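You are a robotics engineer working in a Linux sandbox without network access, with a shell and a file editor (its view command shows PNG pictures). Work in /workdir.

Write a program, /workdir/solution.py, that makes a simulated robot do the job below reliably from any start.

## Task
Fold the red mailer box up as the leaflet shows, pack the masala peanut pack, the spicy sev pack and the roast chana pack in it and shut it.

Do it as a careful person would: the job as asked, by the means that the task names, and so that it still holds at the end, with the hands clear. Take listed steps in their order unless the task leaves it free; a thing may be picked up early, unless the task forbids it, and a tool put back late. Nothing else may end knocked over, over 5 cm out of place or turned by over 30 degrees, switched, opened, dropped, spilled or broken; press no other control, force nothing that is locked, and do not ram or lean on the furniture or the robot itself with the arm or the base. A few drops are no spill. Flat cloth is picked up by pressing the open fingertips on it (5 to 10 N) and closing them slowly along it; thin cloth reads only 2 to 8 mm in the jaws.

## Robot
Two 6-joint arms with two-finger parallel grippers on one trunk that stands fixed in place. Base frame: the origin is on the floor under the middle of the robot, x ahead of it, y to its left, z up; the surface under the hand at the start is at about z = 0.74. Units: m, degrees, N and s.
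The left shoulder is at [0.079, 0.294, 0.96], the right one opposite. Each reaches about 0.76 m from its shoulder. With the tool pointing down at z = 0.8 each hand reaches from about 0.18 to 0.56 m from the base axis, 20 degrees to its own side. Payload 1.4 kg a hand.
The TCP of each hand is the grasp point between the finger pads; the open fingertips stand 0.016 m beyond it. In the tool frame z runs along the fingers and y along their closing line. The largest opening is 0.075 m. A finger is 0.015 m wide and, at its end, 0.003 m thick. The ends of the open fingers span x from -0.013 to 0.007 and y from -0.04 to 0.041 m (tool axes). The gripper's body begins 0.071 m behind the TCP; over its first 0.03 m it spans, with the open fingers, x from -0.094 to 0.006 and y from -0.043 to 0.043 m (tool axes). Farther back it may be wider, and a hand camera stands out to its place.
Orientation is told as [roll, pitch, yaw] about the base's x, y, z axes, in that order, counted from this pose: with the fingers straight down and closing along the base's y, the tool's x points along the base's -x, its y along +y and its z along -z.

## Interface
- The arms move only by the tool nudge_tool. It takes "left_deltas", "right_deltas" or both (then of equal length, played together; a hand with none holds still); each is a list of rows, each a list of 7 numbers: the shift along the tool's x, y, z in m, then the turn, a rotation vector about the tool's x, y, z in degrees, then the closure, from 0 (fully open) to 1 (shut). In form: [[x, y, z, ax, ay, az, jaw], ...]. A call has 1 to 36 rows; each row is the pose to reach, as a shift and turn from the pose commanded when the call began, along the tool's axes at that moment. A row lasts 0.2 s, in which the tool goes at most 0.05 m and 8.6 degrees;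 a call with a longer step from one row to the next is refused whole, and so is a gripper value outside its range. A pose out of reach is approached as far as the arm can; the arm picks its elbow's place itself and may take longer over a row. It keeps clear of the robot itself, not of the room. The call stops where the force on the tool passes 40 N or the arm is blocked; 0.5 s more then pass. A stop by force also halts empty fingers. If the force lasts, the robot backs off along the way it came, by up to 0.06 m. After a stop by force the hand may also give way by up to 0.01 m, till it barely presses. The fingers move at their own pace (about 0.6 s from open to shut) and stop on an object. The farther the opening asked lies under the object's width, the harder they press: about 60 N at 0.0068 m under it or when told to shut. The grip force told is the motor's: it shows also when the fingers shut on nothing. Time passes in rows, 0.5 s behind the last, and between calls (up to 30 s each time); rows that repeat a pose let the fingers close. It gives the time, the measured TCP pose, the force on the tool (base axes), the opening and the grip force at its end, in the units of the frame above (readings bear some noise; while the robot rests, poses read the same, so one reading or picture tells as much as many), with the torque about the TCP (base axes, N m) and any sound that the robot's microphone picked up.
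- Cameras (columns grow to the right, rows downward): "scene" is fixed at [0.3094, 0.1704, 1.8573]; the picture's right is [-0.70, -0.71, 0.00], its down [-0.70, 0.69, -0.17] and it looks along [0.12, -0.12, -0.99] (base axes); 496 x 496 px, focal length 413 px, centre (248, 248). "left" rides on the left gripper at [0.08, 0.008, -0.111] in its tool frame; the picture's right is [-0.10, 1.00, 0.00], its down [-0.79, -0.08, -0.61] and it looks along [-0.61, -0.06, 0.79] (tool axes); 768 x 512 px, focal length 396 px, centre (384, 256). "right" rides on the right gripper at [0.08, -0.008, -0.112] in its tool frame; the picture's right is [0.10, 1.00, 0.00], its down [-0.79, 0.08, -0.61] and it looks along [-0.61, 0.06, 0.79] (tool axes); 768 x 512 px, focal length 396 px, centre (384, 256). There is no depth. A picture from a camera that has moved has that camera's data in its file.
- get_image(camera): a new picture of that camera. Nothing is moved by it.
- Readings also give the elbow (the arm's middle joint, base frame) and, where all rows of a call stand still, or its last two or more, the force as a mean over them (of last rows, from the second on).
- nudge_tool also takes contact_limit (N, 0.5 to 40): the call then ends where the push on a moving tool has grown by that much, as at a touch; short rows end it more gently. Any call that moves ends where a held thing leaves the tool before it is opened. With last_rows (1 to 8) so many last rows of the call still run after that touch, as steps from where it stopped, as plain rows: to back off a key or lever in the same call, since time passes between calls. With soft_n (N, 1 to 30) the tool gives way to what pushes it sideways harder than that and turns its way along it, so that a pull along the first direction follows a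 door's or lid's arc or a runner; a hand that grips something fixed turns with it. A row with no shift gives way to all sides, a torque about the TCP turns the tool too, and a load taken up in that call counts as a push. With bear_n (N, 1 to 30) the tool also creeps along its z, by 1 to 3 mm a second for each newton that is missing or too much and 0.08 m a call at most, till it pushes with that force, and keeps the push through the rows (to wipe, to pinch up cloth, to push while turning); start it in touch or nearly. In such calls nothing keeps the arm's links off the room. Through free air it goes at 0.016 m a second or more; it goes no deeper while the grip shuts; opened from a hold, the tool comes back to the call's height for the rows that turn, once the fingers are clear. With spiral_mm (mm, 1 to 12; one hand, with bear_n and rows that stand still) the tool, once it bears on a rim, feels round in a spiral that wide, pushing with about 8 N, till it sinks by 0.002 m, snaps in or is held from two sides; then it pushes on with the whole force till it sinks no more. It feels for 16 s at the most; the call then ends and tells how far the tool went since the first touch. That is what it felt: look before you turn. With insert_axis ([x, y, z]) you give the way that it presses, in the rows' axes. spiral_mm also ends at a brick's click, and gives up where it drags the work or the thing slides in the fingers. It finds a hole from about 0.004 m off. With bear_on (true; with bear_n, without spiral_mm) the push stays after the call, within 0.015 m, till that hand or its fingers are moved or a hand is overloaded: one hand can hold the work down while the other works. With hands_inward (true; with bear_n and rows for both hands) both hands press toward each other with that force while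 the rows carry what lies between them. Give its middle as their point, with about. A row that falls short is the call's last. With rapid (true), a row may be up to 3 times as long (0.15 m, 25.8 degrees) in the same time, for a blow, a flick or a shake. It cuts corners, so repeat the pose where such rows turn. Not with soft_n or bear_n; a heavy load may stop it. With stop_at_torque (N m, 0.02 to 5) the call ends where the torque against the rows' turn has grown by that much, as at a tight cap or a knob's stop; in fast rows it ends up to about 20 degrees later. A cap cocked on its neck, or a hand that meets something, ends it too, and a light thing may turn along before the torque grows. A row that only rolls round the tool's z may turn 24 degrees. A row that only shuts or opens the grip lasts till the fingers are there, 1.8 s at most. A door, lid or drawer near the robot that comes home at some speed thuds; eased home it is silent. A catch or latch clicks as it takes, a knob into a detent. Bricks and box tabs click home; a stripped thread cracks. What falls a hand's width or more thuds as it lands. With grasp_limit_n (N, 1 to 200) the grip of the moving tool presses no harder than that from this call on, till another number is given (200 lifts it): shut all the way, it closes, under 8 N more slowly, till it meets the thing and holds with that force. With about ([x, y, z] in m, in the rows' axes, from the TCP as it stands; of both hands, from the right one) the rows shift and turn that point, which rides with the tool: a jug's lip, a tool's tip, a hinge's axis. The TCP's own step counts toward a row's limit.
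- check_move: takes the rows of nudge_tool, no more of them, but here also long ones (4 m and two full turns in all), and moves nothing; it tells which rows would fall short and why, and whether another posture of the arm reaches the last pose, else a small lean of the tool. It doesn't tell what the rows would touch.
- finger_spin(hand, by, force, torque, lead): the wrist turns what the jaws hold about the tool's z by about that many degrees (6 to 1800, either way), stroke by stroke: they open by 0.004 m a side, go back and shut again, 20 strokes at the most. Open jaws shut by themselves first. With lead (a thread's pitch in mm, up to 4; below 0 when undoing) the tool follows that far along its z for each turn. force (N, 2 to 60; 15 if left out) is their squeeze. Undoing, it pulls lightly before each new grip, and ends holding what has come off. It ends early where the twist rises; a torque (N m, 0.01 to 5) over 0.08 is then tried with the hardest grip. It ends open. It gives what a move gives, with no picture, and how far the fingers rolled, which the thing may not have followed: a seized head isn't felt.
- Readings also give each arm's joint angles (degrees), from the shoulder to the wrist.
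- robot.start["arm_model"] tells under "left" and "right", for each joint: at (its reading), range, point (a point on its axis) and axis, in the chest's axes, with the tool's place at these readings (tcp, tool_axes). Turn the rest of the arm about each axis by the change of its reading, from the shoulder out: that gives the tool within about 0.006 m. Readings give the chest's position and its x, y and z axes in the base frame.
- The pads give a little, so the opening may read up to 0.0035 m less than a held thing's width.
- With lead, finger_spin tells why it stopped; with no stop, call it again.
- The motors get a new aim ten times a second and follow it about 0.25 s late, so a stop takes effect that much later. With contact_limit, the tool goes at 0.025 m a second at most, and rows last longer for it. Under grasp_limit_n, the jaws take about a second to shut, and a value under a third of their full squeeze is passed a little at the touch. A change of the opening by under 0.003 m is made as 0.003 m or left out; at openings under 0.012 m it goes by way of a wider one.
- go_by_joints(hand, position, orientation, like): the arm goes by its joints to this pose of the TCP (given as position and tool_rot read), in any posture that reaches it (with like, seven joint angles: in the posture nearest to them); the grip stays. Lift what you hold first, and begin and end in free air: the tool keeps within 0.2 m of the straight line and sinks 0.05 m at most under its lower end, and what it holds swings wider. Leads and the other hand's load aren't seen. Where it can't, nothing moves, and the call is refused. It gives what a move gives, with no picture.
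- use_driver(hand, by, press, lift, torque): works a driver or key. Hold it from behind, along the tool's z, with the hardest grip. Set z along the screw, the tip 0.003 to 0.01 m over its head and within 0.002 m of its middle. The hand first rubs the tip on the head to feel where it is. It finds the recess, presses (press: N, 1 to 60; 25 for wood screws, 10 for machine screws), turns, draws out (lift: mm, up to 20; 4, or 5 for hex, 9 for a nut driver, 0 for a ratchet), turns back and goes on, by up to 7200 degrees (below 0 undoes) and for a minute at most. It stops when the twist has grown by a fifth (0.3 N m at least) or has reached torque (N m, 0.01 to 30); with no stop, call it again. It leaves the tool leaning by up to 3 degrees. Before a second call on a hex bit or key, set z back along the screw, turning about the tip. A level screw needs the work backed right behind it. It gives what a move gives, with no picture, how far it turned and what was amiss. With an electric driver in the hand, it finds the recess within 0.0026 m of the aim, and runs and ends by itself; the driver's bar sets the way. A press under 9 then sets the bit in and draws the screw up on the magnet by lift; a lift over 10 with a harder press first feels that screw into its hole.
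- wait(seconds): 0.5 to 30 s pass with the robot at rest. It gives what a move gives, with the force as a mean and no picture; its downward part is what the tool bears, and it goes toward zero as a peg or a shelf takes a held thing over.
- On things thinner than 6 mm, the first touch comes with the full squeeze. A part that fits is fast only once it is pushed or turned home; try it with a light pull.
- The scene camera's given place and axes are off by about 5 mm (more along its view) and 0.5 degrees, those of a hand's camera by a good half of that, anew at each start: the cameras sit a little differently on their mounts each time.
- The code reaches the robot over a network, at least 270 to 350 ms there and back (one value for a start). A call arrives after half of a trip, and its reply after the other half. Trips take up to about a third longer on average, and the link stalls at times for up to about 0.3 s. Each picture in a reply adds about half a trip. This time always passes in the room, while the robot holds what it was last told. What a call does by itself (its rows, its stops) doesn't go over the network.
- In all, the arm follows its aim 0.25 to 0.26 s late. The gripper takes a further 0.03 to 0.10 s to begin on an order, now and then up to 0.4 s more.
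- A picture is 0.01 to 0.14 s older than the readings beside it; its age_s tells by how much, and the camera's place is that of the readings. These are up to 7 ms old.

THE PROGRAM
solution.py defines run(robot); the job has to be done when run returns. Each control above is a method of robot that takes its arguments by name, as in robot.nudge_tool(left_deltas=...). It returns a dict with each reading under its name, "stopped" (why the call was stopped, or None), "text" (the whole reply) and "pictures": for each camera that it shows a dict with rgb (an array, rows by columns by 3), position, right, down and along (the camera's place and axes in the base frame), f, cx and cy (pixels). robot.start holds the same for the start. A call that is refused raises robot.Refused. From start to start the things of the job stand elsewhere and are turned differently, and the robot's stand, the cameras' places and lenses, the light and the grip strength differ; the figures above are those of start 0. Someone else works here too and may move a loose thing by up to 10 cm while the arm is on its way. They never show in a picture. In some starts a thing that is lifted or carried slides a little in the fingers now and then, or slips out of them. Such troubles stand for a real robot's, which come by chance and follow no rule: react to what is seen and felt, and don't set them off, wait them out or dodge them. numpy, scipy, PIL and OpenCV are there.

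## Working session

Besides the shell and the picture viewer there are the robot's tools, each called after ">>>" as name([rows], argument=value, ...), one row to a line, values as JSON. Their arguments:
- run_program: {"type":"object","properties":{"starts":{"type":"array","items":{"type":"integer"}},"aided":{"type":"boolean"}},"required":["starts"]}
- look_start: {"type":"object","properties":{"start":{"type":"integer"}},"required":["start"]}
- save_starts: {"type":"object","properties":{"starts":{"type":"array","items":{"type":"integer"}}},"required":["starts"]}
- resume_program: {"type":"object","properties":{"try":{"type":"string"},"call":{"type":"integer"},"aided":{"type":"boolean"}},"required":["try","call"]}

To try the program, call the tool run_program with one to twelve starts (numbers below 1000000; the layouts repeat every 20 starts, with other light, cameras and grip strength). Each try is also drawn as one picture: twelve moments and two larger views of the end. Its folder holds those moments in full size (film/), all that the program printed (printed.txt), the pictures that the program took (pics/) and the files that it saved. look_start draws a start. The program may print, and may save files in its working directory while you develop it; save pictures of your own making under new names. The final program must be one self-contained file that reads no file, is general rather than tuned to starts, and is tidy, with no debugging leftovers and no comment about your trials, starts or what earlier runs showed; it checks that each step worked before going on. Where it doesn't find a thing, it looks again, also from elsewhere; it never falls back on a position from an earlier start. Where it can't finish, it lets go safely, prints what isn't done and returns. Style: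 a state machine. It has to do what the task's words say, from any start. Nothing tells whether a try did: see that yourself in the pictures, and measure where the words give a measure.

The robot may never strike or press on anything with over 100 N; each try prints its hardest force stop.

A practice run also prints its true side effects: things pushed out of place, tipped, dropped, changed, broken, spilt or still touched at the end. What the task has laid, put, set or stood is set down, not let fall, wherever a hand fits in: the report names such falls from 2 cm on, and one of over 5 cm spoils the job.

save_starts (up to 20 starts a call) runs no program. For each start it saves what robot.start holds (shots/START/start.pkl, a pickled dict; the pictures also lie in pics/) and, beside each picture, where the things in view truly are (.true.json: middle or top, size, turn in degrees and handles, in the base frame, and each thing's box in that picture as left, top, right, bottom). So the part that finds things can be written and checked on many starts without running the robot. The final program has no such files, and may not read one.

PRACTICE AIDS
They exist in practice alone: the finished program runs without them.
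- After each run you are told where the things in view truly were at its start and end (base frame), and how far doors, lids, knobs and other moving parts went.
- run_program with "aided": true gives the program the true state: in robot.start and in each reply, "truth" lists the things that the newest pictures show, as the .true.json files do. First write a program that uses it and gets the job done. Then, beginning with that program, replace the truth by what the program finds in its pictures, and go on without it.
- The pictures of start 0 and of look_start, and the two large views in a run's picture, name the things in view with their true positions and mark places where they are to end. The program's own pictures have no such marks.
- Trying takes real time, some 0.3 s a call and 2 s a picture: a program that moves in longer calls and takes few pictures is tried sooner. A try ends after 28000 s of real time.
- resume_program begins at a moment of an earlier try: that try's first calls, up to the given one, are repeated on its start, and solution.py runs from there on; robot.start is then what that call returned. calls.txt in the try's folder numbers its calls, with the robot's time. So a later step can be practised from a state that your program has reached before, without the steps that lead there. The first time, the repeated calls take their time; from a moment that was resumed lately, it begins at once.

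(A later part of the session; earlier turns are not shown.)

```bash
cd /workdir; cat src/d_job.py
```

```text
# ------------------------------------------------------------------------------- ways to stand

OTHER = {'left': 'right', 'right': 'left'}
HOME = {'left': Aim((390, 440, 945), tool(-62, 62), gap=OPEN), 'right': Aim((330, -215, 945), tool(62, 60), gap=OPEN)}

# Where the box is put so that the arms reach what they fold: x, y and yaw.
TURNING_PLACE = vec(390, 190)
WALL_POSE = vec(410, 114, 93)
SIDE_POSE = {'left': vec(400, 190, 12), 'right': vec(375, 190, -3)}
FLAP_POSE = {'left': vec(412, 70, 28), 'right': vec(415, 140, -20)}

# Views of the flat blank from which an arm's errors show best: azimuth, slope, roll and distance.
SURVEY = {'left': ((-80, 55, -20, 370), (-100, 95, 20, 310), (-10, 90, 0, 310), (100, 110, 10, 320)),
          'right': ((90, 55, 0, 390), (60, 50, -90, 340), (50, 70, -20, 320), (110, 35, 90, 370))}
WALL = {'left': 'back', 'right': 'front'}
PLACES_IN_BOX = dict(zip(TINTS, (33, -33, 0)))


def gaze(point, azimuth, slope, roll, distance):
    """The aim at which a hand's camera has the point in view, clear of the fingers."""
    return Aim(point, tool(azimuth, slope, roll), vec(80, 0, -111) + distance * vec(-sind(26), 0, cosd(26)), gap=OPEN)


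def steep(hand, points):
    """The steepest way in which the hand easily points at all these places."""
    azimuth = heading(np.mean(points, 0) - foot(hand))
    for slope in range(85, 34, -5):
        if all(leeway(hand, Aim(p + z * EZ, tool(azimuth, slope))) > 14 for p in points for z in (0, 40)):
            return tool(azimuth, slope)
    raise Trouble(f'the box is beyond the reach of the {hand} hand')


def scoop(hand, lean, tilt=24, yaw=0):
    """The tool as it comes at the hand's wall from outside, leaning back to get under it."""
    return rot(EZ, SIDE[hand] * yaw) @ rot(EY, SIDE[hand] * lean) @ tool(-90, 90 - tilt)


def lower_pad(hand):
    return vec(5, SIDE[hand] * OPEN / 2, 16)


def pack_grip(place, yaw):
    """The turn with the least sideways lean in which the right hand reaches a lying pack."""
    choices = []
    for azimuth, cost in ((yaw % 180, 0), (yaw % 180 - 180, 12)):
        along = vec(cosd(azimuth), sind(azimuth), 0)
        outward = np.sign(np.cross(along, EZ) @ (place - foot('right')))
        for lean in range(0, 50, 3):
            R = rot(along, -outward * lean) @ tool(azimuth, 65)
            if all(leeway('right', Aim(place + z * EZ, R)) > 8 for z in (0, 80)):
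                choices.append((lean + cost, R))
    if not choices:
        raise Trouble('a pack lies out of reach')
    return min(choices, key=lambda choice: choice[0])[1]


def require(condition, complaint):
    if not condition:
        raise Trouble(complaint)


class Job:
    """The moves that fold and pack the box; each step begins and ends with both hands free."""

    def __init__(self, robot):
        self.arms, self.box = Arms(robot), Box(0, 0, 0)
        self.eyes = Eyes(robot, self.arms, self.box)
        self.clicks = dict.fromkeys(HANDS, 0)
        self.packed = []

    # ---- small moves

    def park(self, *hands):
        self.arms.swing(**{hand: [HOME[hand]] for hand in hands or HANDS})

    def inspect(self, slip=5):
        self.park()
        self.eyes.look('scene', *HANDS, slip=slip)

    def is_at(self, pose, within=14):
        return np.linalg.norm((self.box.pose - pose) * (1, 1, 1.5)) < within

    def hover(self, hand, *aims):
        """Go to a place above the box and make sure that the box is still where it was."""
        self.arms.swing(**{hand: aims})
        require(self.eyes.look('scene') < 15, 'the box has been moved')

    def press(self, force, **spots):
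        """Set the shut fingertips down and lean on them."""
        arms = self.arms
        arms.swing(**{hand: [aim.shifted(45 * EZ, gap=0)] for hand, aim in spots.items()})
        arms.play({hand: [aim.shifted(12 * EZ), aim.shifted(-4 * EZ, push=-EZ, pace=4)]
                   for hand, aim in spots.items()}, pace=15)
        arms.play({hand: [arms.here(hand, push=-force * EZ)] for hand in spots}, pace=12)

    def lift(self, *hands, by=45):
        """Take the weight off the fingertips and raise them."""
        self.arms.play({hand: [self.arms.here(hand).shifted(z * EZ) for z in (0, 12, by)] for hand in hands}, pace=20)

    def lean(self, hand, force):
        self.arms.move(hand, self.arms.here(hand, push=-force * EZ), pace=12)

    def let_go(self, hand):
        self.arms.move(hand, self.arms.here(hand), pace=15)
        self.arms.jaws(hand, 30)
        clear = self.arms.aim[hand].shifted(70 * EZ)
        self.arms.move(hand, clear, clear.shifted(self.box.R @ vec(-20, SIDE[hand] * 45, 35)))

    def carry(self, hand, goal):
        """Slide the box to a pose by the wall that the hand pinches."""
        box, held = self.box, self.arms.aim[hand]
        grip, R = box.local(held.point), box.R.T @ held.R
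        self.arms.move(hand, *[Box(*pose).aim(grip, R) for pose in np.linspace(box.pose, goal, 7)[1:]], pace=25, bend=6)
        box.place(*goal)
        self.eyes.look('scene', OTHER[hand], slip=10, tilt=1)

    # ---- finding the blank and laying it ready

    def survey(self):
        self.park()
        self.eyes.find_blank()
        for hand in HANDS:
            views = []
            for view in SURVEY[hand]:
                aim = gaze(self.box.origin, *view)
                if leeway(hand, aim) > 2:
                    self.arms.swing(**{hand: [aim]})
                    self.eyes.look(hand, slip=8)
                    views += self.eyes.views[:1]
            require(views, f'the box is beyond the reach of the {hand} hand')
            self.eyes.find_fingers(views)
            self.park(hand)
        self.eyes.look('scene', *HANDS)

    def shove(self, poses):
        """Slide and turn the flat blank through these poses under two pressing fingertips."""
        box = self.box
        poses = np.vstack([np.linspace(a, b, 2 + int(np.linalg.norm((b - a) * (1, 1, 2)) / 20))[1:]
                           for a, b in zip([box.pose] + poses, poses)])
        poses, grip = np.vstack([box.pose, poses]), rot(EZ, -(box.pose[2] + poses[-1, 2]) / 2) @ vec(0, 105, 0)
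        tracks = {hand: np.array([Box(*pose).world(SIDE[hand] * grip + CARD * EZ) for pose in poses]) for hand in HANDS}
        self.press(12, **{hand: Aim(track[0], steep(hand, track)) for hand, track in tracks.items()})
        self.arms.play({hand: [self.arms.aim[hand].shifted((p - track[0]), push=12 * (0.5 * unit(way) - EZ))
                               for p, way in zip(track, np.gradient(track, axis=0))]
                        for hand, track in tracks.items()}, pace=60)
        self.lift(*HANDS)
        box.place(*poses[-1])
        self.eyes.look('scene', 'left', slip=20)

    def place_blank(self):
        """Turn the blank in strokes, clear of the tray, till its lid points to the left."""
        for _ in range(6):
            if self.is_at(WALL_POSE):
                return
            now, left = self.box.pose[2], WALL_POSE[2] - self.box.pose[2]
            then = now + np.clip(left + np.clip(left, -5, 5), -55, 55)
            poses = [vec(*TURNING_PLACE, now + 1), vec(*TURNING_PLACE, min(then, 80))] if now < 70 else []
            self.shove(poses + [vec(*WALL_POSE[:2], then)] * int(then > 80))
        require(self.is_at(WALL_POSE, 25), 'the blank does not slide into place')

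    # ---- front and back wall

    def round_wall(self, hand, angle, radius, push=0, lean=52, gap=0):
        """The aim that has the fingertip behind the hand's wall when that stands at an angle."""
        out = SIDE[hand] * EX
        along, normal = out * cosd(angle) + EZ * sind(angle), EZ * cosd(angle) - out * sind(angle)
        return self.box.aim(HALF_X * out + (0, 20, CARD / 2) + radius * along - 4 * normal, scoop(hand, lean),
                            push * normal, at=lower_pad(hand) if gap else TIP, gap=gap)

    def wall_angle(self, hand):
        """The angle of the hand's wall, from where the fingertip behind it is."""
        x, _, z = self.box.local(self.arms.where(hand)) * (SIDE[hand], 1, 1) - (HALF_X, 0, CARD / 2)
        return (heading((x, z)) + np.degrees(4 / max(np.hypot(x, z), 10))) % 360

    def drive(self, hand, first, last, aim, push):
        """Sweep a wall up to an angle, pushing harder for as long as the finger lags; return the push."""
        for _ in range(4):
            angles = np.linspace(first, last, int(abs(last - first) / 12) + 2)[1:]
            self.arms.move(hand, *[aim(angle, push) for angle in angles], pace=18)
            first = self.wall_angle(hand)
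            if last - first < 5 or push >= 12:
                break
            push = min(12, push + 0.16 * (last - first))
        return push

    def overfold(self, hand, first, push, more):
        """Fold a wall so far over the base that it springs back to upright."""
        def aim(angle, push):
            return self.round_wall(hand, angle, 52, push, np.interp(angle, (90, 150), (52, 30)))

        push = self.drive(hand, first, 130, aim, push)
        for angle, extra in zip((143, 150, 155, 158, 160), more):
            self.arms.move(hand, aim(angle, push + extra), pace=10)
            if self.wall_angle(hand) > 154:
                break
        self.arms.move(hand, aim(140, 0), aim(115, 0), self.round_wall(hand, 80, 60),
                       self.round_wall(hand, 50, 110), pace=20)

    def feel_table(self, point, R):
        """Touch the table with the left hand's lower pad, and return the height that it reads there."""
        def aim(z, **more):
            return self.box.aim(point + z * EZ, R, at=lower_pad('left'), **more)

        self.arms.swing(left=[aim(45, gap=OPEN)])
        self.arms.move('left', aim(12), aim(-4, push=-EZ, pace=4), pace=15, rest=1)
        return self.box.local(self.arms.where('left'))[2] * EZ

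    def tuck_edge(self, angles=()):
        R, t = self.box.panel('tuck', angles)
        return R @ vec(289, 20, 0) + t

    def flick(self):
        """Lift the tuck flap's edge by friction on one corner of a pad, so far that it stays up a little."""
        arms, box, pad, edge = self.arms, self.box, lower_pad('left'), self.tuck_edge()
        level = self.feel_table(edge * (1, 1, 0) + 14 * EX, scoop('left', 10, 24, 13))
        arms.move('left', box.aim(edge * (1, 1, 0) + level, scoop('left', 10, 24, 13), (-8, 0, -1.5), at=pad), pace=7)
        beside, aims = box.local(arms.where('left')) - edge, []
        for back, lid, tuck, lift in ((3, 5, 3, 1), (5, 11, 6, 1.6), (6, 19, 8, 2.2), (6, 27, 8, 2.5)):
            angles = {'back': back, 'lid': lid, 'tuck': tuck}
            aims.append(box.aim(self.tuck_edge(angles) + beside, scoop('left', 10 + 0.3 * (back + lid + tuck), 24, 13),
                                box.panel('tuck', angles)[0] @ vec(-8, 0, lift), at=pad))
        if beside[0] > -14:
            arms.move('left', *aims)
        here = box.local(arms.where('left'))
        arms.move('left', box.aim(here, scoop('left', 25), at=pad),
                  box.aim((330, 20, max(0.7 * here[2], 30)), scoop('left', 35), at=pad))

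    def raise_lid(self, first, last, radius):
        """With the lower finger under the tuck flap, swing the lid and the back wall up."""
        self.arms.move('left', *[self.round_wall('left', angle, np.interp(angle, (15, 50), radius), 1.2, 55, OPEN)
                                 for angle in np.linspace(first, last, int((last - first) / 12) + 1)], pace=25)

    def prop_lid(self):
        """Bend the back crease so that the lid stands off the table."""
        arms, box = self.arms, self.box
        if not self.is_at(WALL_POSE, 30):
            self.place_blank()
        self.press(24, right=box.aim((-30, 20, CARD), scoop('right', 30, 15)))
        for _ in range(4):
            if self.tuck_edge()[2] < 6:
                self.flick()
                self.eyes.expect({'back': 0}, 1)
                self.eyes.expect({'lid': 5, 'tuck': 0}, 5)
                self.eyes.look('left', 'scene')
        require(self.tuck_edge()[2] > 4, 'the tuck flap does not come off the table')
        level = self.feel_table(vec(309, 20, 0), scoop('left', 55))
        arms.move('left', box.aim(vec(260, 20, 0) + level, scoop('left', 55), (-1.5, 0, -0.5), at=lower_pad('left')), pace=10)
        self.raise_lid(8, 58, (200, 200))
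        arms.move('left', *[self.round_wall('left', angle, radius, gap=OPEN)
                            for angle, radius in ((35, 205), (20, 220), (20, 255), (35, 275))])
        self.lift('right')
        self.eyes.expect({'back': 14, 'lid': 9}, 7)
        self.inspect()
        require(box.angles['back'] > 9, 'the lid does not stay off the table')

    def scoop_front(self):
        """Tip the blank over its propped back wall, get under the front wall and raise it."""
        arms, box = self.arms, self.box

        def aim(angle, radius, push=0):
            return self.round_wall('right', angle, radius, push, gap=OPEN)

        spot, R = box.panel('back')[0] @ vec(45, 20, 0) + HALF_X * EX, scoop('left', 5, 15)
        self.hover('left', box.aim(spot + 90 * EZ, R, gap=0))
        arms.move('left', box.aim(spot + 12 * EZ, R), box.aim((*spot[:2], 4), R, -5 * EZ, pace=6))
        arms.swing(right=[aim(25, 130)])
        arms.move('right', aim(11, 82), aim(16, 45), pace=20)
        self.lift('left', by=60)
        self.press(24, left=box.aim((20, 10, CARD), scoop('left', 36, 15)))
        push = self.drive('right', 16, 72, lambda angle, push: aim(angle, 48, push * min(1, angle / 30)), 6)
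        arms.move('right', aim(45, 50), aim(24, 70), aim(24, 95))
        return push

    def fold_front(self):
        arms, box = self.arms, self.box
        if box.angles['front'] < 25:
            push = self.scoop_front() - 1
        else:
            push = 5.5
            self.hover('left', box.aim((20, 10, 120), scoop('left', 36, 15), gap=0))
            self.press(24, left=box.aim((20, 10, CARD), scoop('left', 36, 15)))
            arms.swing(right=[self.round_wall('right', 25, 130)])
        arms.move('right', self.round_wall('right', 24, 95, lean=48), self.round_wall('right', 22, 58, lean=50))
        self.overfold('right', 25, push, (5, 9, 12, 15, 18))
        self.lift('left', by=90)
        self.eyes.expect({'front': 86, 'left front ear': -30, 'right front ear': -30})
        self.inspect()
        require(box.angles['front'] > 79, 'the front wall does not stay up')

    def fold_back(self):
        arms, box, angle = self.arms, self.box, self.box.angles['back']
        arms.swing(left=[self.round_wall('left', min(angle, 40), 275, gap=OPEN)])
        self.hover('right', box.aim((-100, 20, 150), scoop('right', 20, 15), gap=0), box.aim((-18, 0, 95), scoop('right', 4, 15)))
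        self.press(24, right=box.aim((-18, 0, CARD), scoop('right', 0, 15)))
        upright = arms.aim['right']
        arms.move('right', upright.but(R=box.R @ scoop('right', 32, 15)))
        if angle < 50:
            arms.move('left', *[self.round_wall('left', angle - 8, radius, 0, 55, OPEN) for radius in (245, 172)])
< truncated lines 301-385 >
...      self.arms.swing(left=[aim(40, 190, 70), aim(90, 150, 45)])
        self.arms.move('left', aim(85, 76), aim(60, 76, push=3), pace=20, rest=1)
        self.arms.move('left', aim(80, 76), aim(85, 150, 45), aim(40, 190, 70), pace=20)
        self.eyes.expect({'back': 86}, 4)

    def roll_side(self, hand):
        """Raise the side, while the other hand holds the box, and roll it over the ears."""
        arms, box, s, holder = self.arms, self.box, SIDE[hand], OTHER[hand]

        def leaning(lean):
            return rot(EX, -s * lean) @ tool(0, 65)

        def under(outer, top, inner, push, lean, gap):
            R, t = box.panel(f'{hand} inner', {f'{hand} outer': outer, f'{hand} top': top, f'{hand} inner': inner})
            return box.aim(R @ vec(0, s * 210, -5) + t, leaning(lean), push * R[:, 2], at=(0, -s * gap / 2, 16), gap=gap)

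        def astride(y, z, gap, angle, push):
            return box.aim((8, s * y, z), leaning(0), push * vec(0, -s * cosd(angle), -sind(angle)),
                           at=(0, -s * gap / 2, 16), gap=gap)

        held = arms.aim[holder]
        level = held.but(push=(0, 0, 0))
        arms.swing(**{hand: [box.aim((20, s * 275, 70), leaning(52), gap=0)]})
        arms.move(holder, level, level.turned(box.world((0, -s * HALF_Y, 0)), rot(box.R @ EX, s * 13)), pace=15)
        arms.move(hand, box.aim((0, s * 255, 38), leaning(52)), box.aim((0, s * 205, 32), leaning(52)), pace=20)
        arms.move(holder, level, held, pace=15)
        arms.move(hand, *[under(angle, 8, 8, 1.6, np.interp(angle, (30, 90), (52, 15)), np.interp(angle, (55, 90), (0, OPEN)))
                          for angle in np.linspace(25, 90, 6)], pace=20)
        arms.move(hand, *[under(90, top, 13, 2.5, lean, OPEN) for top, lean in ((25, 8), (45, 3), (65, 0))], pace=15)
        arms.move(hand, astride(43, 68, 75, 90, 2.5), astride(44, 52, 72, 110, 2.5), pace=8)
        arms.move(hand, *[astride(*row) for row in (
            (46, 46, 56, 117, 2.5), (51, 36, 47, 130, 2.5), (55, 28, 42, 141, 2.5), (60, 19, 37, 151, 2),
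            (66, 12, 31, 159, 2))], pace=4, rest=1)
        arms.move(hand, astride(76, 12, 18, 170, 2), astride(85, 12, 9.6, 180, 0).but(gap=0), pace=4, rest=2)

    def seat_tabs(self, hand):
        """Squeeze the foot of the side again and again, till both tabs have clicked into their slots."""
        self.clicks[hand] += self.arms.move(hand, self.at_side(hand, 12, 2))
        for squeezes in range(6):
            self.clicks[hand] += self.arms.jaws(hand, 15)
            if self.clicks[hand] >= 2 and squeezes >= 2:
                break
            self.clicks[hand] += self.arms.jaws(hand, 0)
        self.arms.jaws(hand, 30)
        self.arms.move(hand, self.at_side(hand, 14), self.at_side(hand, 110))

    def close_side(self, hand):
        """Fold the ears in, roll the side over them and lock it."""
        arms, box = self.arms, self.box
        if hand == 'left':
            self.hold_front()
        else:
            self.hold_side(SIDE_POSE['right'], 15)
        self.fold_ear(hand, 'back')
        self.fold_ear(hand, 'front')
        if hand == 'left':
            self.straighten_back()
            arms.move('right', arms.aim['right'].turned(box.world((-HALF_X, 0, CARD / 2)), rot(box.R @ EY, 10)))
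            self.eyes.expect({'front': 88}, 4)
        self.roll_side(hand)
        self.seat_tabs(hand)
        self.let_go(OTHER[hand])
        self.eyes.expect({f'{hand} outer': 90, f'{hand} top': 82, f'{hand} inner': 98}, 25)
        self.eyes.expect({'front': 90, 'back': 90, f'{hand} front ear': 90, f'{hand} back ear': 90}, 3)
        self.inspect()
        require(self.clicks[hand] >= 2, f'the tabs of the {hand} side have not clicked')

    # ---- the flaps of the lid

    def on_lid(self, panel, angles, point, R, push=(0, 0, 0), **more):
        """An aim in a panel's flat coordinates, with the tool turned as if the panel stood upright."""
        frame, shift = self.box.panel(panel, angles)
        return self.box.aim(frame @ vec(*point) + shift, frame @ rot(EY, 90) @ R, frame @ vec(*push), **more)

    def wring(self, hand, aim, most, rest):
        """Pinch a flap, turn it over its crease and let it come back to where it rests."""
        arms = self.arms
        arms.swing(**{hand: [aim(0, 70).but(gap=52)]})
        arms.move(hand, aim(0), pace=30)
        arms.jaws(hand, 0, 30)
        arms.move(hand, *map(aim, np.r_[np.linspace(0, most, 15)[1:], np.linspace(most, rest, 7)[1:]]))
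        arms.jaws(hand, 22)
        arms.move(hand, aim(rest, 52), pace=30)

    def fold_wing(self, hand):
        """Fold a wing so far onto the lid that it springs back to square."""
        s, name, R = SIDE[hand], f'{hand} wing', tool(-SIDE[hand] * 88, 13)

        def held(angle, out=0):
            return self.on_lid(name, {name: angle}, (184, s * (110 + out), CARD / 2), tool(-s * 90, 18))

        def astride(angle, gap, push=0, radius=39):
            along, normal = vec(0, s * cosd(angle), sind(angle)), vec(0, -s * sind(angle), cosd(angle))
            return self.on_lid('lid', {}, vec(184, s * 81.6, CARD / 2) + radius * along - CARD / 2 * normal, R,
                               push * normal, at=(0, -np.sign(R[0, 1]) * gap / 2, 16), gap=gap)

        if self.box.angles[name] < 30:
            self.wring(hand, held, 95, 50)
            self.arms.move(hand, astride(20, 50, 0, 85), pace=25)
        else:
            self.arms.swing(**{hand: [astride(20, 50, 0, 85)]})
        self.arms.move(hand, astride(25, 50, 0, 55), pace=25)
        self.arms.move(hand, *[astride(*row) for row in (
            (45, 60, 0), (60, 62, 0.5), (75, 62, 1), (90, 58, 2), (105, 52, 2.5), (120, 44, 2), (135, 36, 1.5),
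            (150, 26, 1), (168, 12, 0))], pace=12, rest=2)
        self.arms.move(hand, astride(150, 35), astride(120, 60), astride(90, 70), astride(70, 70, 0, 50),
                       astride(35, 70, 0, 88), pace=22)
        self.eyes.expect({name: 88}, 20)
        self.eyes.expect({'lid': self.box.angles['lid']}, 8)

    def fold_tuck(self):
        """Fold the tuck flap only half, so that it will spring against the front wall and hold the lid."""
        lid = self.box.angles['lid']

        def held(angle, out=0):
            return self.on_lid('tuck', {'tuck': angle, 'lid': np.interp(angle, (0, 70), (lid, -28))},
                               (254 + out * sind(25), 54 + out * cosd(25), CARD / 2), tool(-90, 25))

        self.wring('left', held, 105, 54)
        self.eyes.expect({'tuck': 52}, 20)
        self.eyes.expect({'lid': lid}, 8)

    def fold_right_wing(self):
        self.hold_side(FLAP_POSE['right'], 12)
        self.fold_wing('right')
        self.park('right')
        self.carry('left', FLAP_POSE['left'])
        self.let_go('left')
        self.inspect()
        require(self.box.angles['right wing'] > 80, 'the right wing does not stay folded')

    def steady_box(self):
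        """Hold the box down with the right hand on top of its right side."""
        def aim(x, y, z, **more):
            return self.box.aim((x, y, z), rot(EX, 35) @ tool(0, 75), **more)

        if not self.is_at(FLAP_POSE['left'], 30):
            self.hold_side(FLAP_POSE['left'], 0)
            self.let_go('left')
            self.inspect()
        self.hover('right', aim(-40, -130, 160, gap=0), aim(15, -125, 110))
        self.arms.move('right', aim(15, -90, 80), aim(15, -90, 64, push=-EZ, pace=4), pace=20)
        self.lean('right', 20)

    def fold_left_flaps(self):
        angles = self.box.angles
        self.steady_box()
        if angles['left wing'] < 80:
            self.fold_wing('left')
            self.park('left')
            self.eyes.look('left', 'scene')
            require(angles['left wing'] > 80, 'the left wing does not stay folded')
        self.fold_tuck()
        self.lift('right')
        self.inspect()
        require(angles['tuck'] > 30, 'the tuck flap does not stay folded')

    # ---- packing

    def find_pack(self, name):
        """Find a pack, and look at it closely from a side that shows all of it."""
        view = self.eyes.take('scene')
        places = pack_spot(name, view, view.eye(self.eyes.errors))[0]
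        if len(places) < 300:
            view = self.eyes.take('right')
            places = pack_spot(name, view, view.eye(self.eyes.errors))[0]
        require(len(places) >= 300, f'the {name} is not to be seen')
        for azimuth, slope in ((80, 80), (45, 85), (100, 60), (10, 85)):
            aim = gaze(places.mean(0), azimuth, slope, 0, 300)
            if leeway('right', aim) > 2:
                self.arms.swing(right=[aim])
                view = self.eyes.take('right')
                pose = pack_pose(name, view, view.eye(self.eyes.errors))
                if pose:
                    return pose
        raise Trouble(f'the {name} is not in plain view')

    def pick(self, name):
        arms, (place, yaw) = self.arms, self.find_pack(name)
        grip = Aim(place + 5 * EZ, pack_grip(place, yaw))
        arms.swing(right=[grip.shifted(85 * EZ, gap=64)])
        view = self.eyes.take('right')
        again = pack_pose(name, view, view.eye(self.eyes.errors))
        if again:
            require(np.linalg.norm(again[0] - place) < 15, f'the {name} has been moved')
            grip = grip.but(point=again[0] + 5 * EZ)
        arms.move('right', grip.shifted(27 * EZ), grip.but(pace=7), pace=25, rest=1)
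        arms.jaws('right', 0, 16)
        require(abs(arms.width('right') - 41) < 5, f'the {name} is not between the fingers')
        arms.move('right', grip.shifted(15 * EZ, pace=8), grip.shifted(110 * EZ), holding=True)

    def in_box(self, y, z, **more):
        """The aim that leads the right hand into the box, past its lid."""
        return self.box.aim((np.interp(z, (20, 80, 125), (3, -4, -30)), y, z), tool(0, 65), **more)

    def stow(self, name):
        arms, y = self.arms, PLACES_IN_BOX[name]
        self.hover('right', self.in_box(y, 125))
        require(arms.width('right') > 30, f'the {name} has slipped from the fingers')
        arms.move('right', self.in_box(y, 80), self.in_box(y, 30), self.in_box(y, CARD + 4, push=-1.5 * EZ, pace=7),
                  pace=25, rest=1, holding=True)
        arms.jaws('right', arms.width('right') + 7)
        arms.move('right', self.in_box(y, 35, pace=10), self.in_box(y, 80), self.in_box(y, 125))

    def make_room(self):
        """Spread the two packs in the box apart with the backs of the fingers."""
        arms = self.arms
        self.hover('right', self.in_box(0, 125, gap=0))
        arms.move('right', self.in_box(0, 80), self.in_box(0, 30), self.in_box(0, CARD + 4, pace=7), pace=25, rest=1)
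        arms.move('right', *[self.in_box(0, CARD + 4, gap=gap) for gap in (12, 20, 28, 36, 44, 52, 52, 44)])
        arms.move('right', self.in_box(0, 35, pace=10), self.in_box(0, 80), self.in_box(0, 125))

    def is_packed(self, name):
        self.arms.swing(right=[gaze(self.box.origin, 50, 78, 0, 290)])
        view = self.eyes.take('right')
        places = pack_spot(name, view, view.eye(self.eyes.errors))[0]
        return len(places) > 300 and np.all(np.abs(self.box.local(places.mean(0))[:2]) < (45, 80))

    def pack(self, name):
        if not PLACES_IN_BOX[name]:
            self.make_room()
        self.park('right')
        self.pick(name)
        self.stow(name)
        require(self.is_packed(name), f'the {name} is not in the box')

    # ---- shutting

    def shut(self):
        """Bring the lid down in the fork of the open fingers, which bends the tuck flap in behind the front wall."""
        arms, box = self.arms, self.box

        def fork(lid):
            return rot(EY, np.interp(lid, (0, 45), (8, -10))) @ tool(-90, np.interp(lid, (0, 50), (45, 60)))

        def on_tuck(lid, tuck, push=0, off=0):
            R, t = box.panel('tuck', {'lid': lid, 'tuck': tuck})
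            return box.aim(R @ vec(270.7, 10, -1 - off) + t, fork(lid), push * R[:, 2], at=(0, -30, 16), gap=60)

        def on_top(lid, push, gap=OPEN):
            R, t = box.panel('lid', {'lid': lid})
            return box.aim(R @ vec(185.7, 10, -1) + t, fork(lid), push * R[:, 2], at=(0, gap / 2, 16), gap=gap)

        self.inspect()
        self.steady_box()
        lid, tuck = box.angles['lid'], box.angles['tuck']
        first = on_tuck(lid, tuck, off=22)
        arms.swing(left=[first.shifted(box.R @ vec(0, 110, 45), gap=60), first.shifted(35 * EZ)])
        arms.move('left', first, pace=20)
        arms.move('left', *[on_tuck(*row) for row in ((lid, tuck, 0.5), (0, tuck + 4, 1), (15, 60, 1.5), (28, 70, 2.2))], pace=12)
        arms.move('left', *[on_tuck(*row) for row in ((36, 82, 3), (42, 95, 3.6), (47, 106, 4), (52, 113, 4))], pace=10)
        arms.move('left', on_tuck(58, 113, 4), on_tuck(66, 108, 4), pace=8)
        arms.move('left', on_top(72, 3.5, 68), on_top(80, 4), on_top(88, 6), pace=8)
        arms.move('left', on_top(90, 12), pace=8, rest=2)
        arms.move('left', on_top(88, 0), on_top(70, 0), on_top(70, 0).shifted(60 * EZ, pace=30), pace=8)
        self.lift('right')
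        self.eyes.expect({'lid': 88, 'tuck': 88}, 30)
        self.inspect()
        require(box.angles['back'] + box.angles['lid'] > 175, 'the lid does not stay shut')

    def back_off(self):
        """After trouble: let go, draw the hands out and up, and look at the box afresh."""
        arms = self.arms
        for hand in HANDS:
            arms.settle(hand)
            arms.jaws(hand, min(OPEN, max(arms.width(hand) + 10, 15)))
            here = arms.here(hand)
            out = here.shifted(-50 * here.R[:, 2])
            arms.move(hand, out, out.shifted(max(0, TABLE + 200 - out.point[2]) * EZ), pace=20)
        self.inspect(slip=15)


# ------------------------------------------------------------------------------- state machine

STATES = {
    'find the blank': Job.survey,
    'lay the blank ready': Job.place_blank,
    'prop the lid up': Job.prop_lid,
    'fold the front wall': Job.fold_front,
    'fold the back wall': Job.fold_back,
    'turn the box': Job.turn_box,
    'close the left side': lambda job: job.close_side('left'),
    'close the right side': lambda job: job.close_side('right'),
    'fold the right wing': Job.fold_right_wing,
    'fold the left wing and the tuck flap': Job.fold_left_flaps,
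    **{f'pack the {name}': lambda job, name=name: job.pack(name) for name in TINTS},
    'shut the lid': Job.shut}
TRIES = 3


def run(robot):
    job, waiting, failures = Job(robot), list(STATES), 0
    while waiting and failures < TRIES:
        try:
            if failures:
                job.back_off()
            STATES[waiting[0]](job)
            waiting, failures = waiting[1:], 0
        except Trouble as trouble:
            print(f'Could not {waiting[0]}: {trouble}')
            failures += 1
    print('Not done: ' + ', '.join(waiting) if waiting else 'The box is folded, packed and shut.')
```

```bash
cd /workdir; sed -n 296,390p src/d_job.py
```

```text
        self.press(24, right=box.aim((-18, 0, CARD), scoop('right', 0, 15)))
        upright = arms.aim['right']
        arms.move('right', upright.but(R=box.R @ scoop('right', 32, 15)))
        if angle < 50:
            arms.move('left', *[self.round_wall('left', angle - 8, radius, 0, 55, OPEN) for radius in (245, 172)])
            self.raise_lid(angle, 110, (172, 184))
            arms.move('left', *[self.round_wall('left', *place, gap=OPEN) for place in ((85, 190), (55, 200), (42, 245))])
        arms.move('left', *[self.round_wall('left', *place, lean=57) for place in ((38, 245), (30, 130), (42, 58))])
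        self.overfold('left', 50, 5.5, (10, 16, 21, 25, 28))
        arms.move('right', upright)
        self.lift('right', by=100)
        arms.swing(left=[box.aim((260, 20, 130), scoop('left', 45))])
        self.eyes.expect({'back': 85, 'lid': -29, 'left back ear': -32, 'right back ear': -32})
        self.eyes.expect({'front': 75}, 8)
        self.inspect()
        require(box.angles['back'] > 78, 'the back wall does not stay up')

    # ---- ears and side walls

    def turn_box(self):
        """Take the box by its front wall and turn it, lid away from the robot."""
        arms, box, R, grip = self.arms, self.box, rot(EY, -11) @ tool(-90, 84), vec(-64, 25, 38)
        over = [box.aim((130, 0, 270), tool(-90, 60))] * int(box.pose[2] > 45)
        self.hover('left', *over, box.aim(grip + (10, 0, 190), tool(-90, 66)), box.aim(grip + (-8, 0, 120), R, gap=60))
        arms.move('left', box.aim(grip + (-8, 0, 45), R), box.aim(grip, R), pace=20)
        arms.jaws('left', 0, 25)
        self.carry('left', SIDE_POSE['left'])
        arms.jaws('left', 38)
        arms.move('left', box.aim(grip + (-15, 0, 90), R), box.aim(grip + (-10, 60, 170), R))
        self.eyes.expect({'front': 78}, 6)
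        self.inspect()
        require(self.is_at(SIDE_POSE['left'], 30), 'the box has not turned')

    def hold_front(self, angle=82):
        """Pinch the front wall with the right hand, set it to an angle and lean on it."""
        def aim(height, **more):
            wall = rot(EY, angle - 90)
            return self.box.aim(vec(-HALF_X, -55, CARD / 2) + wall @ (height * EZ), wall @ tool(90, 56), **more)

        self.hover('right', aim(120, gap=52))
        self.arms.move('right', aim(80), aim(32), pace=20)
        self.arms.jaws('right', 0, 30)
        self.lean('right', 15)
        self.eyes.expect({'front': angle}, 4)

    def at_side(self, hand, z, push=0, **more):
        """The aim that has a finger on either side of the hand's side wall."""
        return self.box.aim((8, SIDE[hand] * 89.7, z), tool(0, 65), -push * EZ, **more)

    def hold_side(self, pose, force):
        """Pinch the finished left side, bring the box to a pose by it and lean on it."""
        self.hover('left', self.at_side('left', 170, gap=38).shifted(self.box.R @ vec(-30, 20, 0)), self.at_side('left', 95))
        self.arms.move('left', self.at_side('left', 60), self.at_side('left', 25), pace=20)
        self.arms.jaws('left', 0, 40)
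        self.carry('left', pose)
        self.lean('left', force)

    def fold_ear(self, hand, wall):
        """Fold an ear so far in that it springs back to lie along the side."""
        s, end, name = SIDE[hand], 1 if wall == 'back' else -1, f'{hand} {wall} ear'

        def aim(angle, push=0, radius=40, up=0):
            along, normal = vec(-end * sind(angle), s * cosd(angle), 0), vec(-end * cosd(angle), -s * sind(angle), 0)
            if wall == 'back':
                R = tool(-s * np.interp(angle, (-45, 20, 155), (82, 80, 72)), np.interp(angle, (20, 155), (34, 44)),
                         s * np.interp(angle, (10, 120), (-75, 0)))
            else:
                R = tool(-s * np.interp(angle, (-45, 60, 155), (74, 92, 105)), 42)
            return self.box.aim(vec(end * HALF_X, s * 89.8, 22 + up) + radius * along - 4 * normal, R, push * normal, gap=0)

        for _ in range(3):
            if self.box.angles[name] > 70:
                return
            first = min(self.box.angles[name], 0) - (40 if wall == 'back' else 28)
            start, outward = aim(first, 0, 50), self.box.R @ (s * EY)
            self.arms.swing(**{hand: [start.shifted(55 * outward + 40 * EZ, gap=0)]})
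            self.arms.move(hand, start.shifted(40 * outward + 8 * EZ), start, pace=25)
            self.arms.move(hand, *[aim(angle, 2.2) for angle in np.linspace(first + 25, 156, 13)], pace=18)
            self.arms.move(hand, aim(130), aim(100), aim(75, 0, 45), aim(60, 0, 95, 25), pace=22)
            self.arms.swing(**{hand: [self.box.aim((0, s * 210, 75), tool(-s * 85, 60), gap=OPEN)]})
            self.eyes.expect({name: 85}, 30)
            self.eyes.look(hand, 'scene')
        require(self.box.angles[name] > 70, f'the {name} does not stay in')

    def straighten_back(self):
        """Nudge the back wall forward, as the side only closes over upright walls."""
        def aim(x, y, z=36, push=0):
            return self.box.aim((x, y, z), tool(-82, 34, -75), -push * EX, gap=0)

        self.arms.swing(left=[aim(40, 190, 70), aim(90, 150, 45)])
        self.arms.move('left', aim(85, 76), aim(60, 76, push=3), pace=20, rest=1)
        self.arms.move('left', aim(80, 76), aim(85, 150, 45), aim(40, 190, 70), pace=20)
        self.eyes.expect({'back': 86}, 4)

    def roll_side(self, hand):
```

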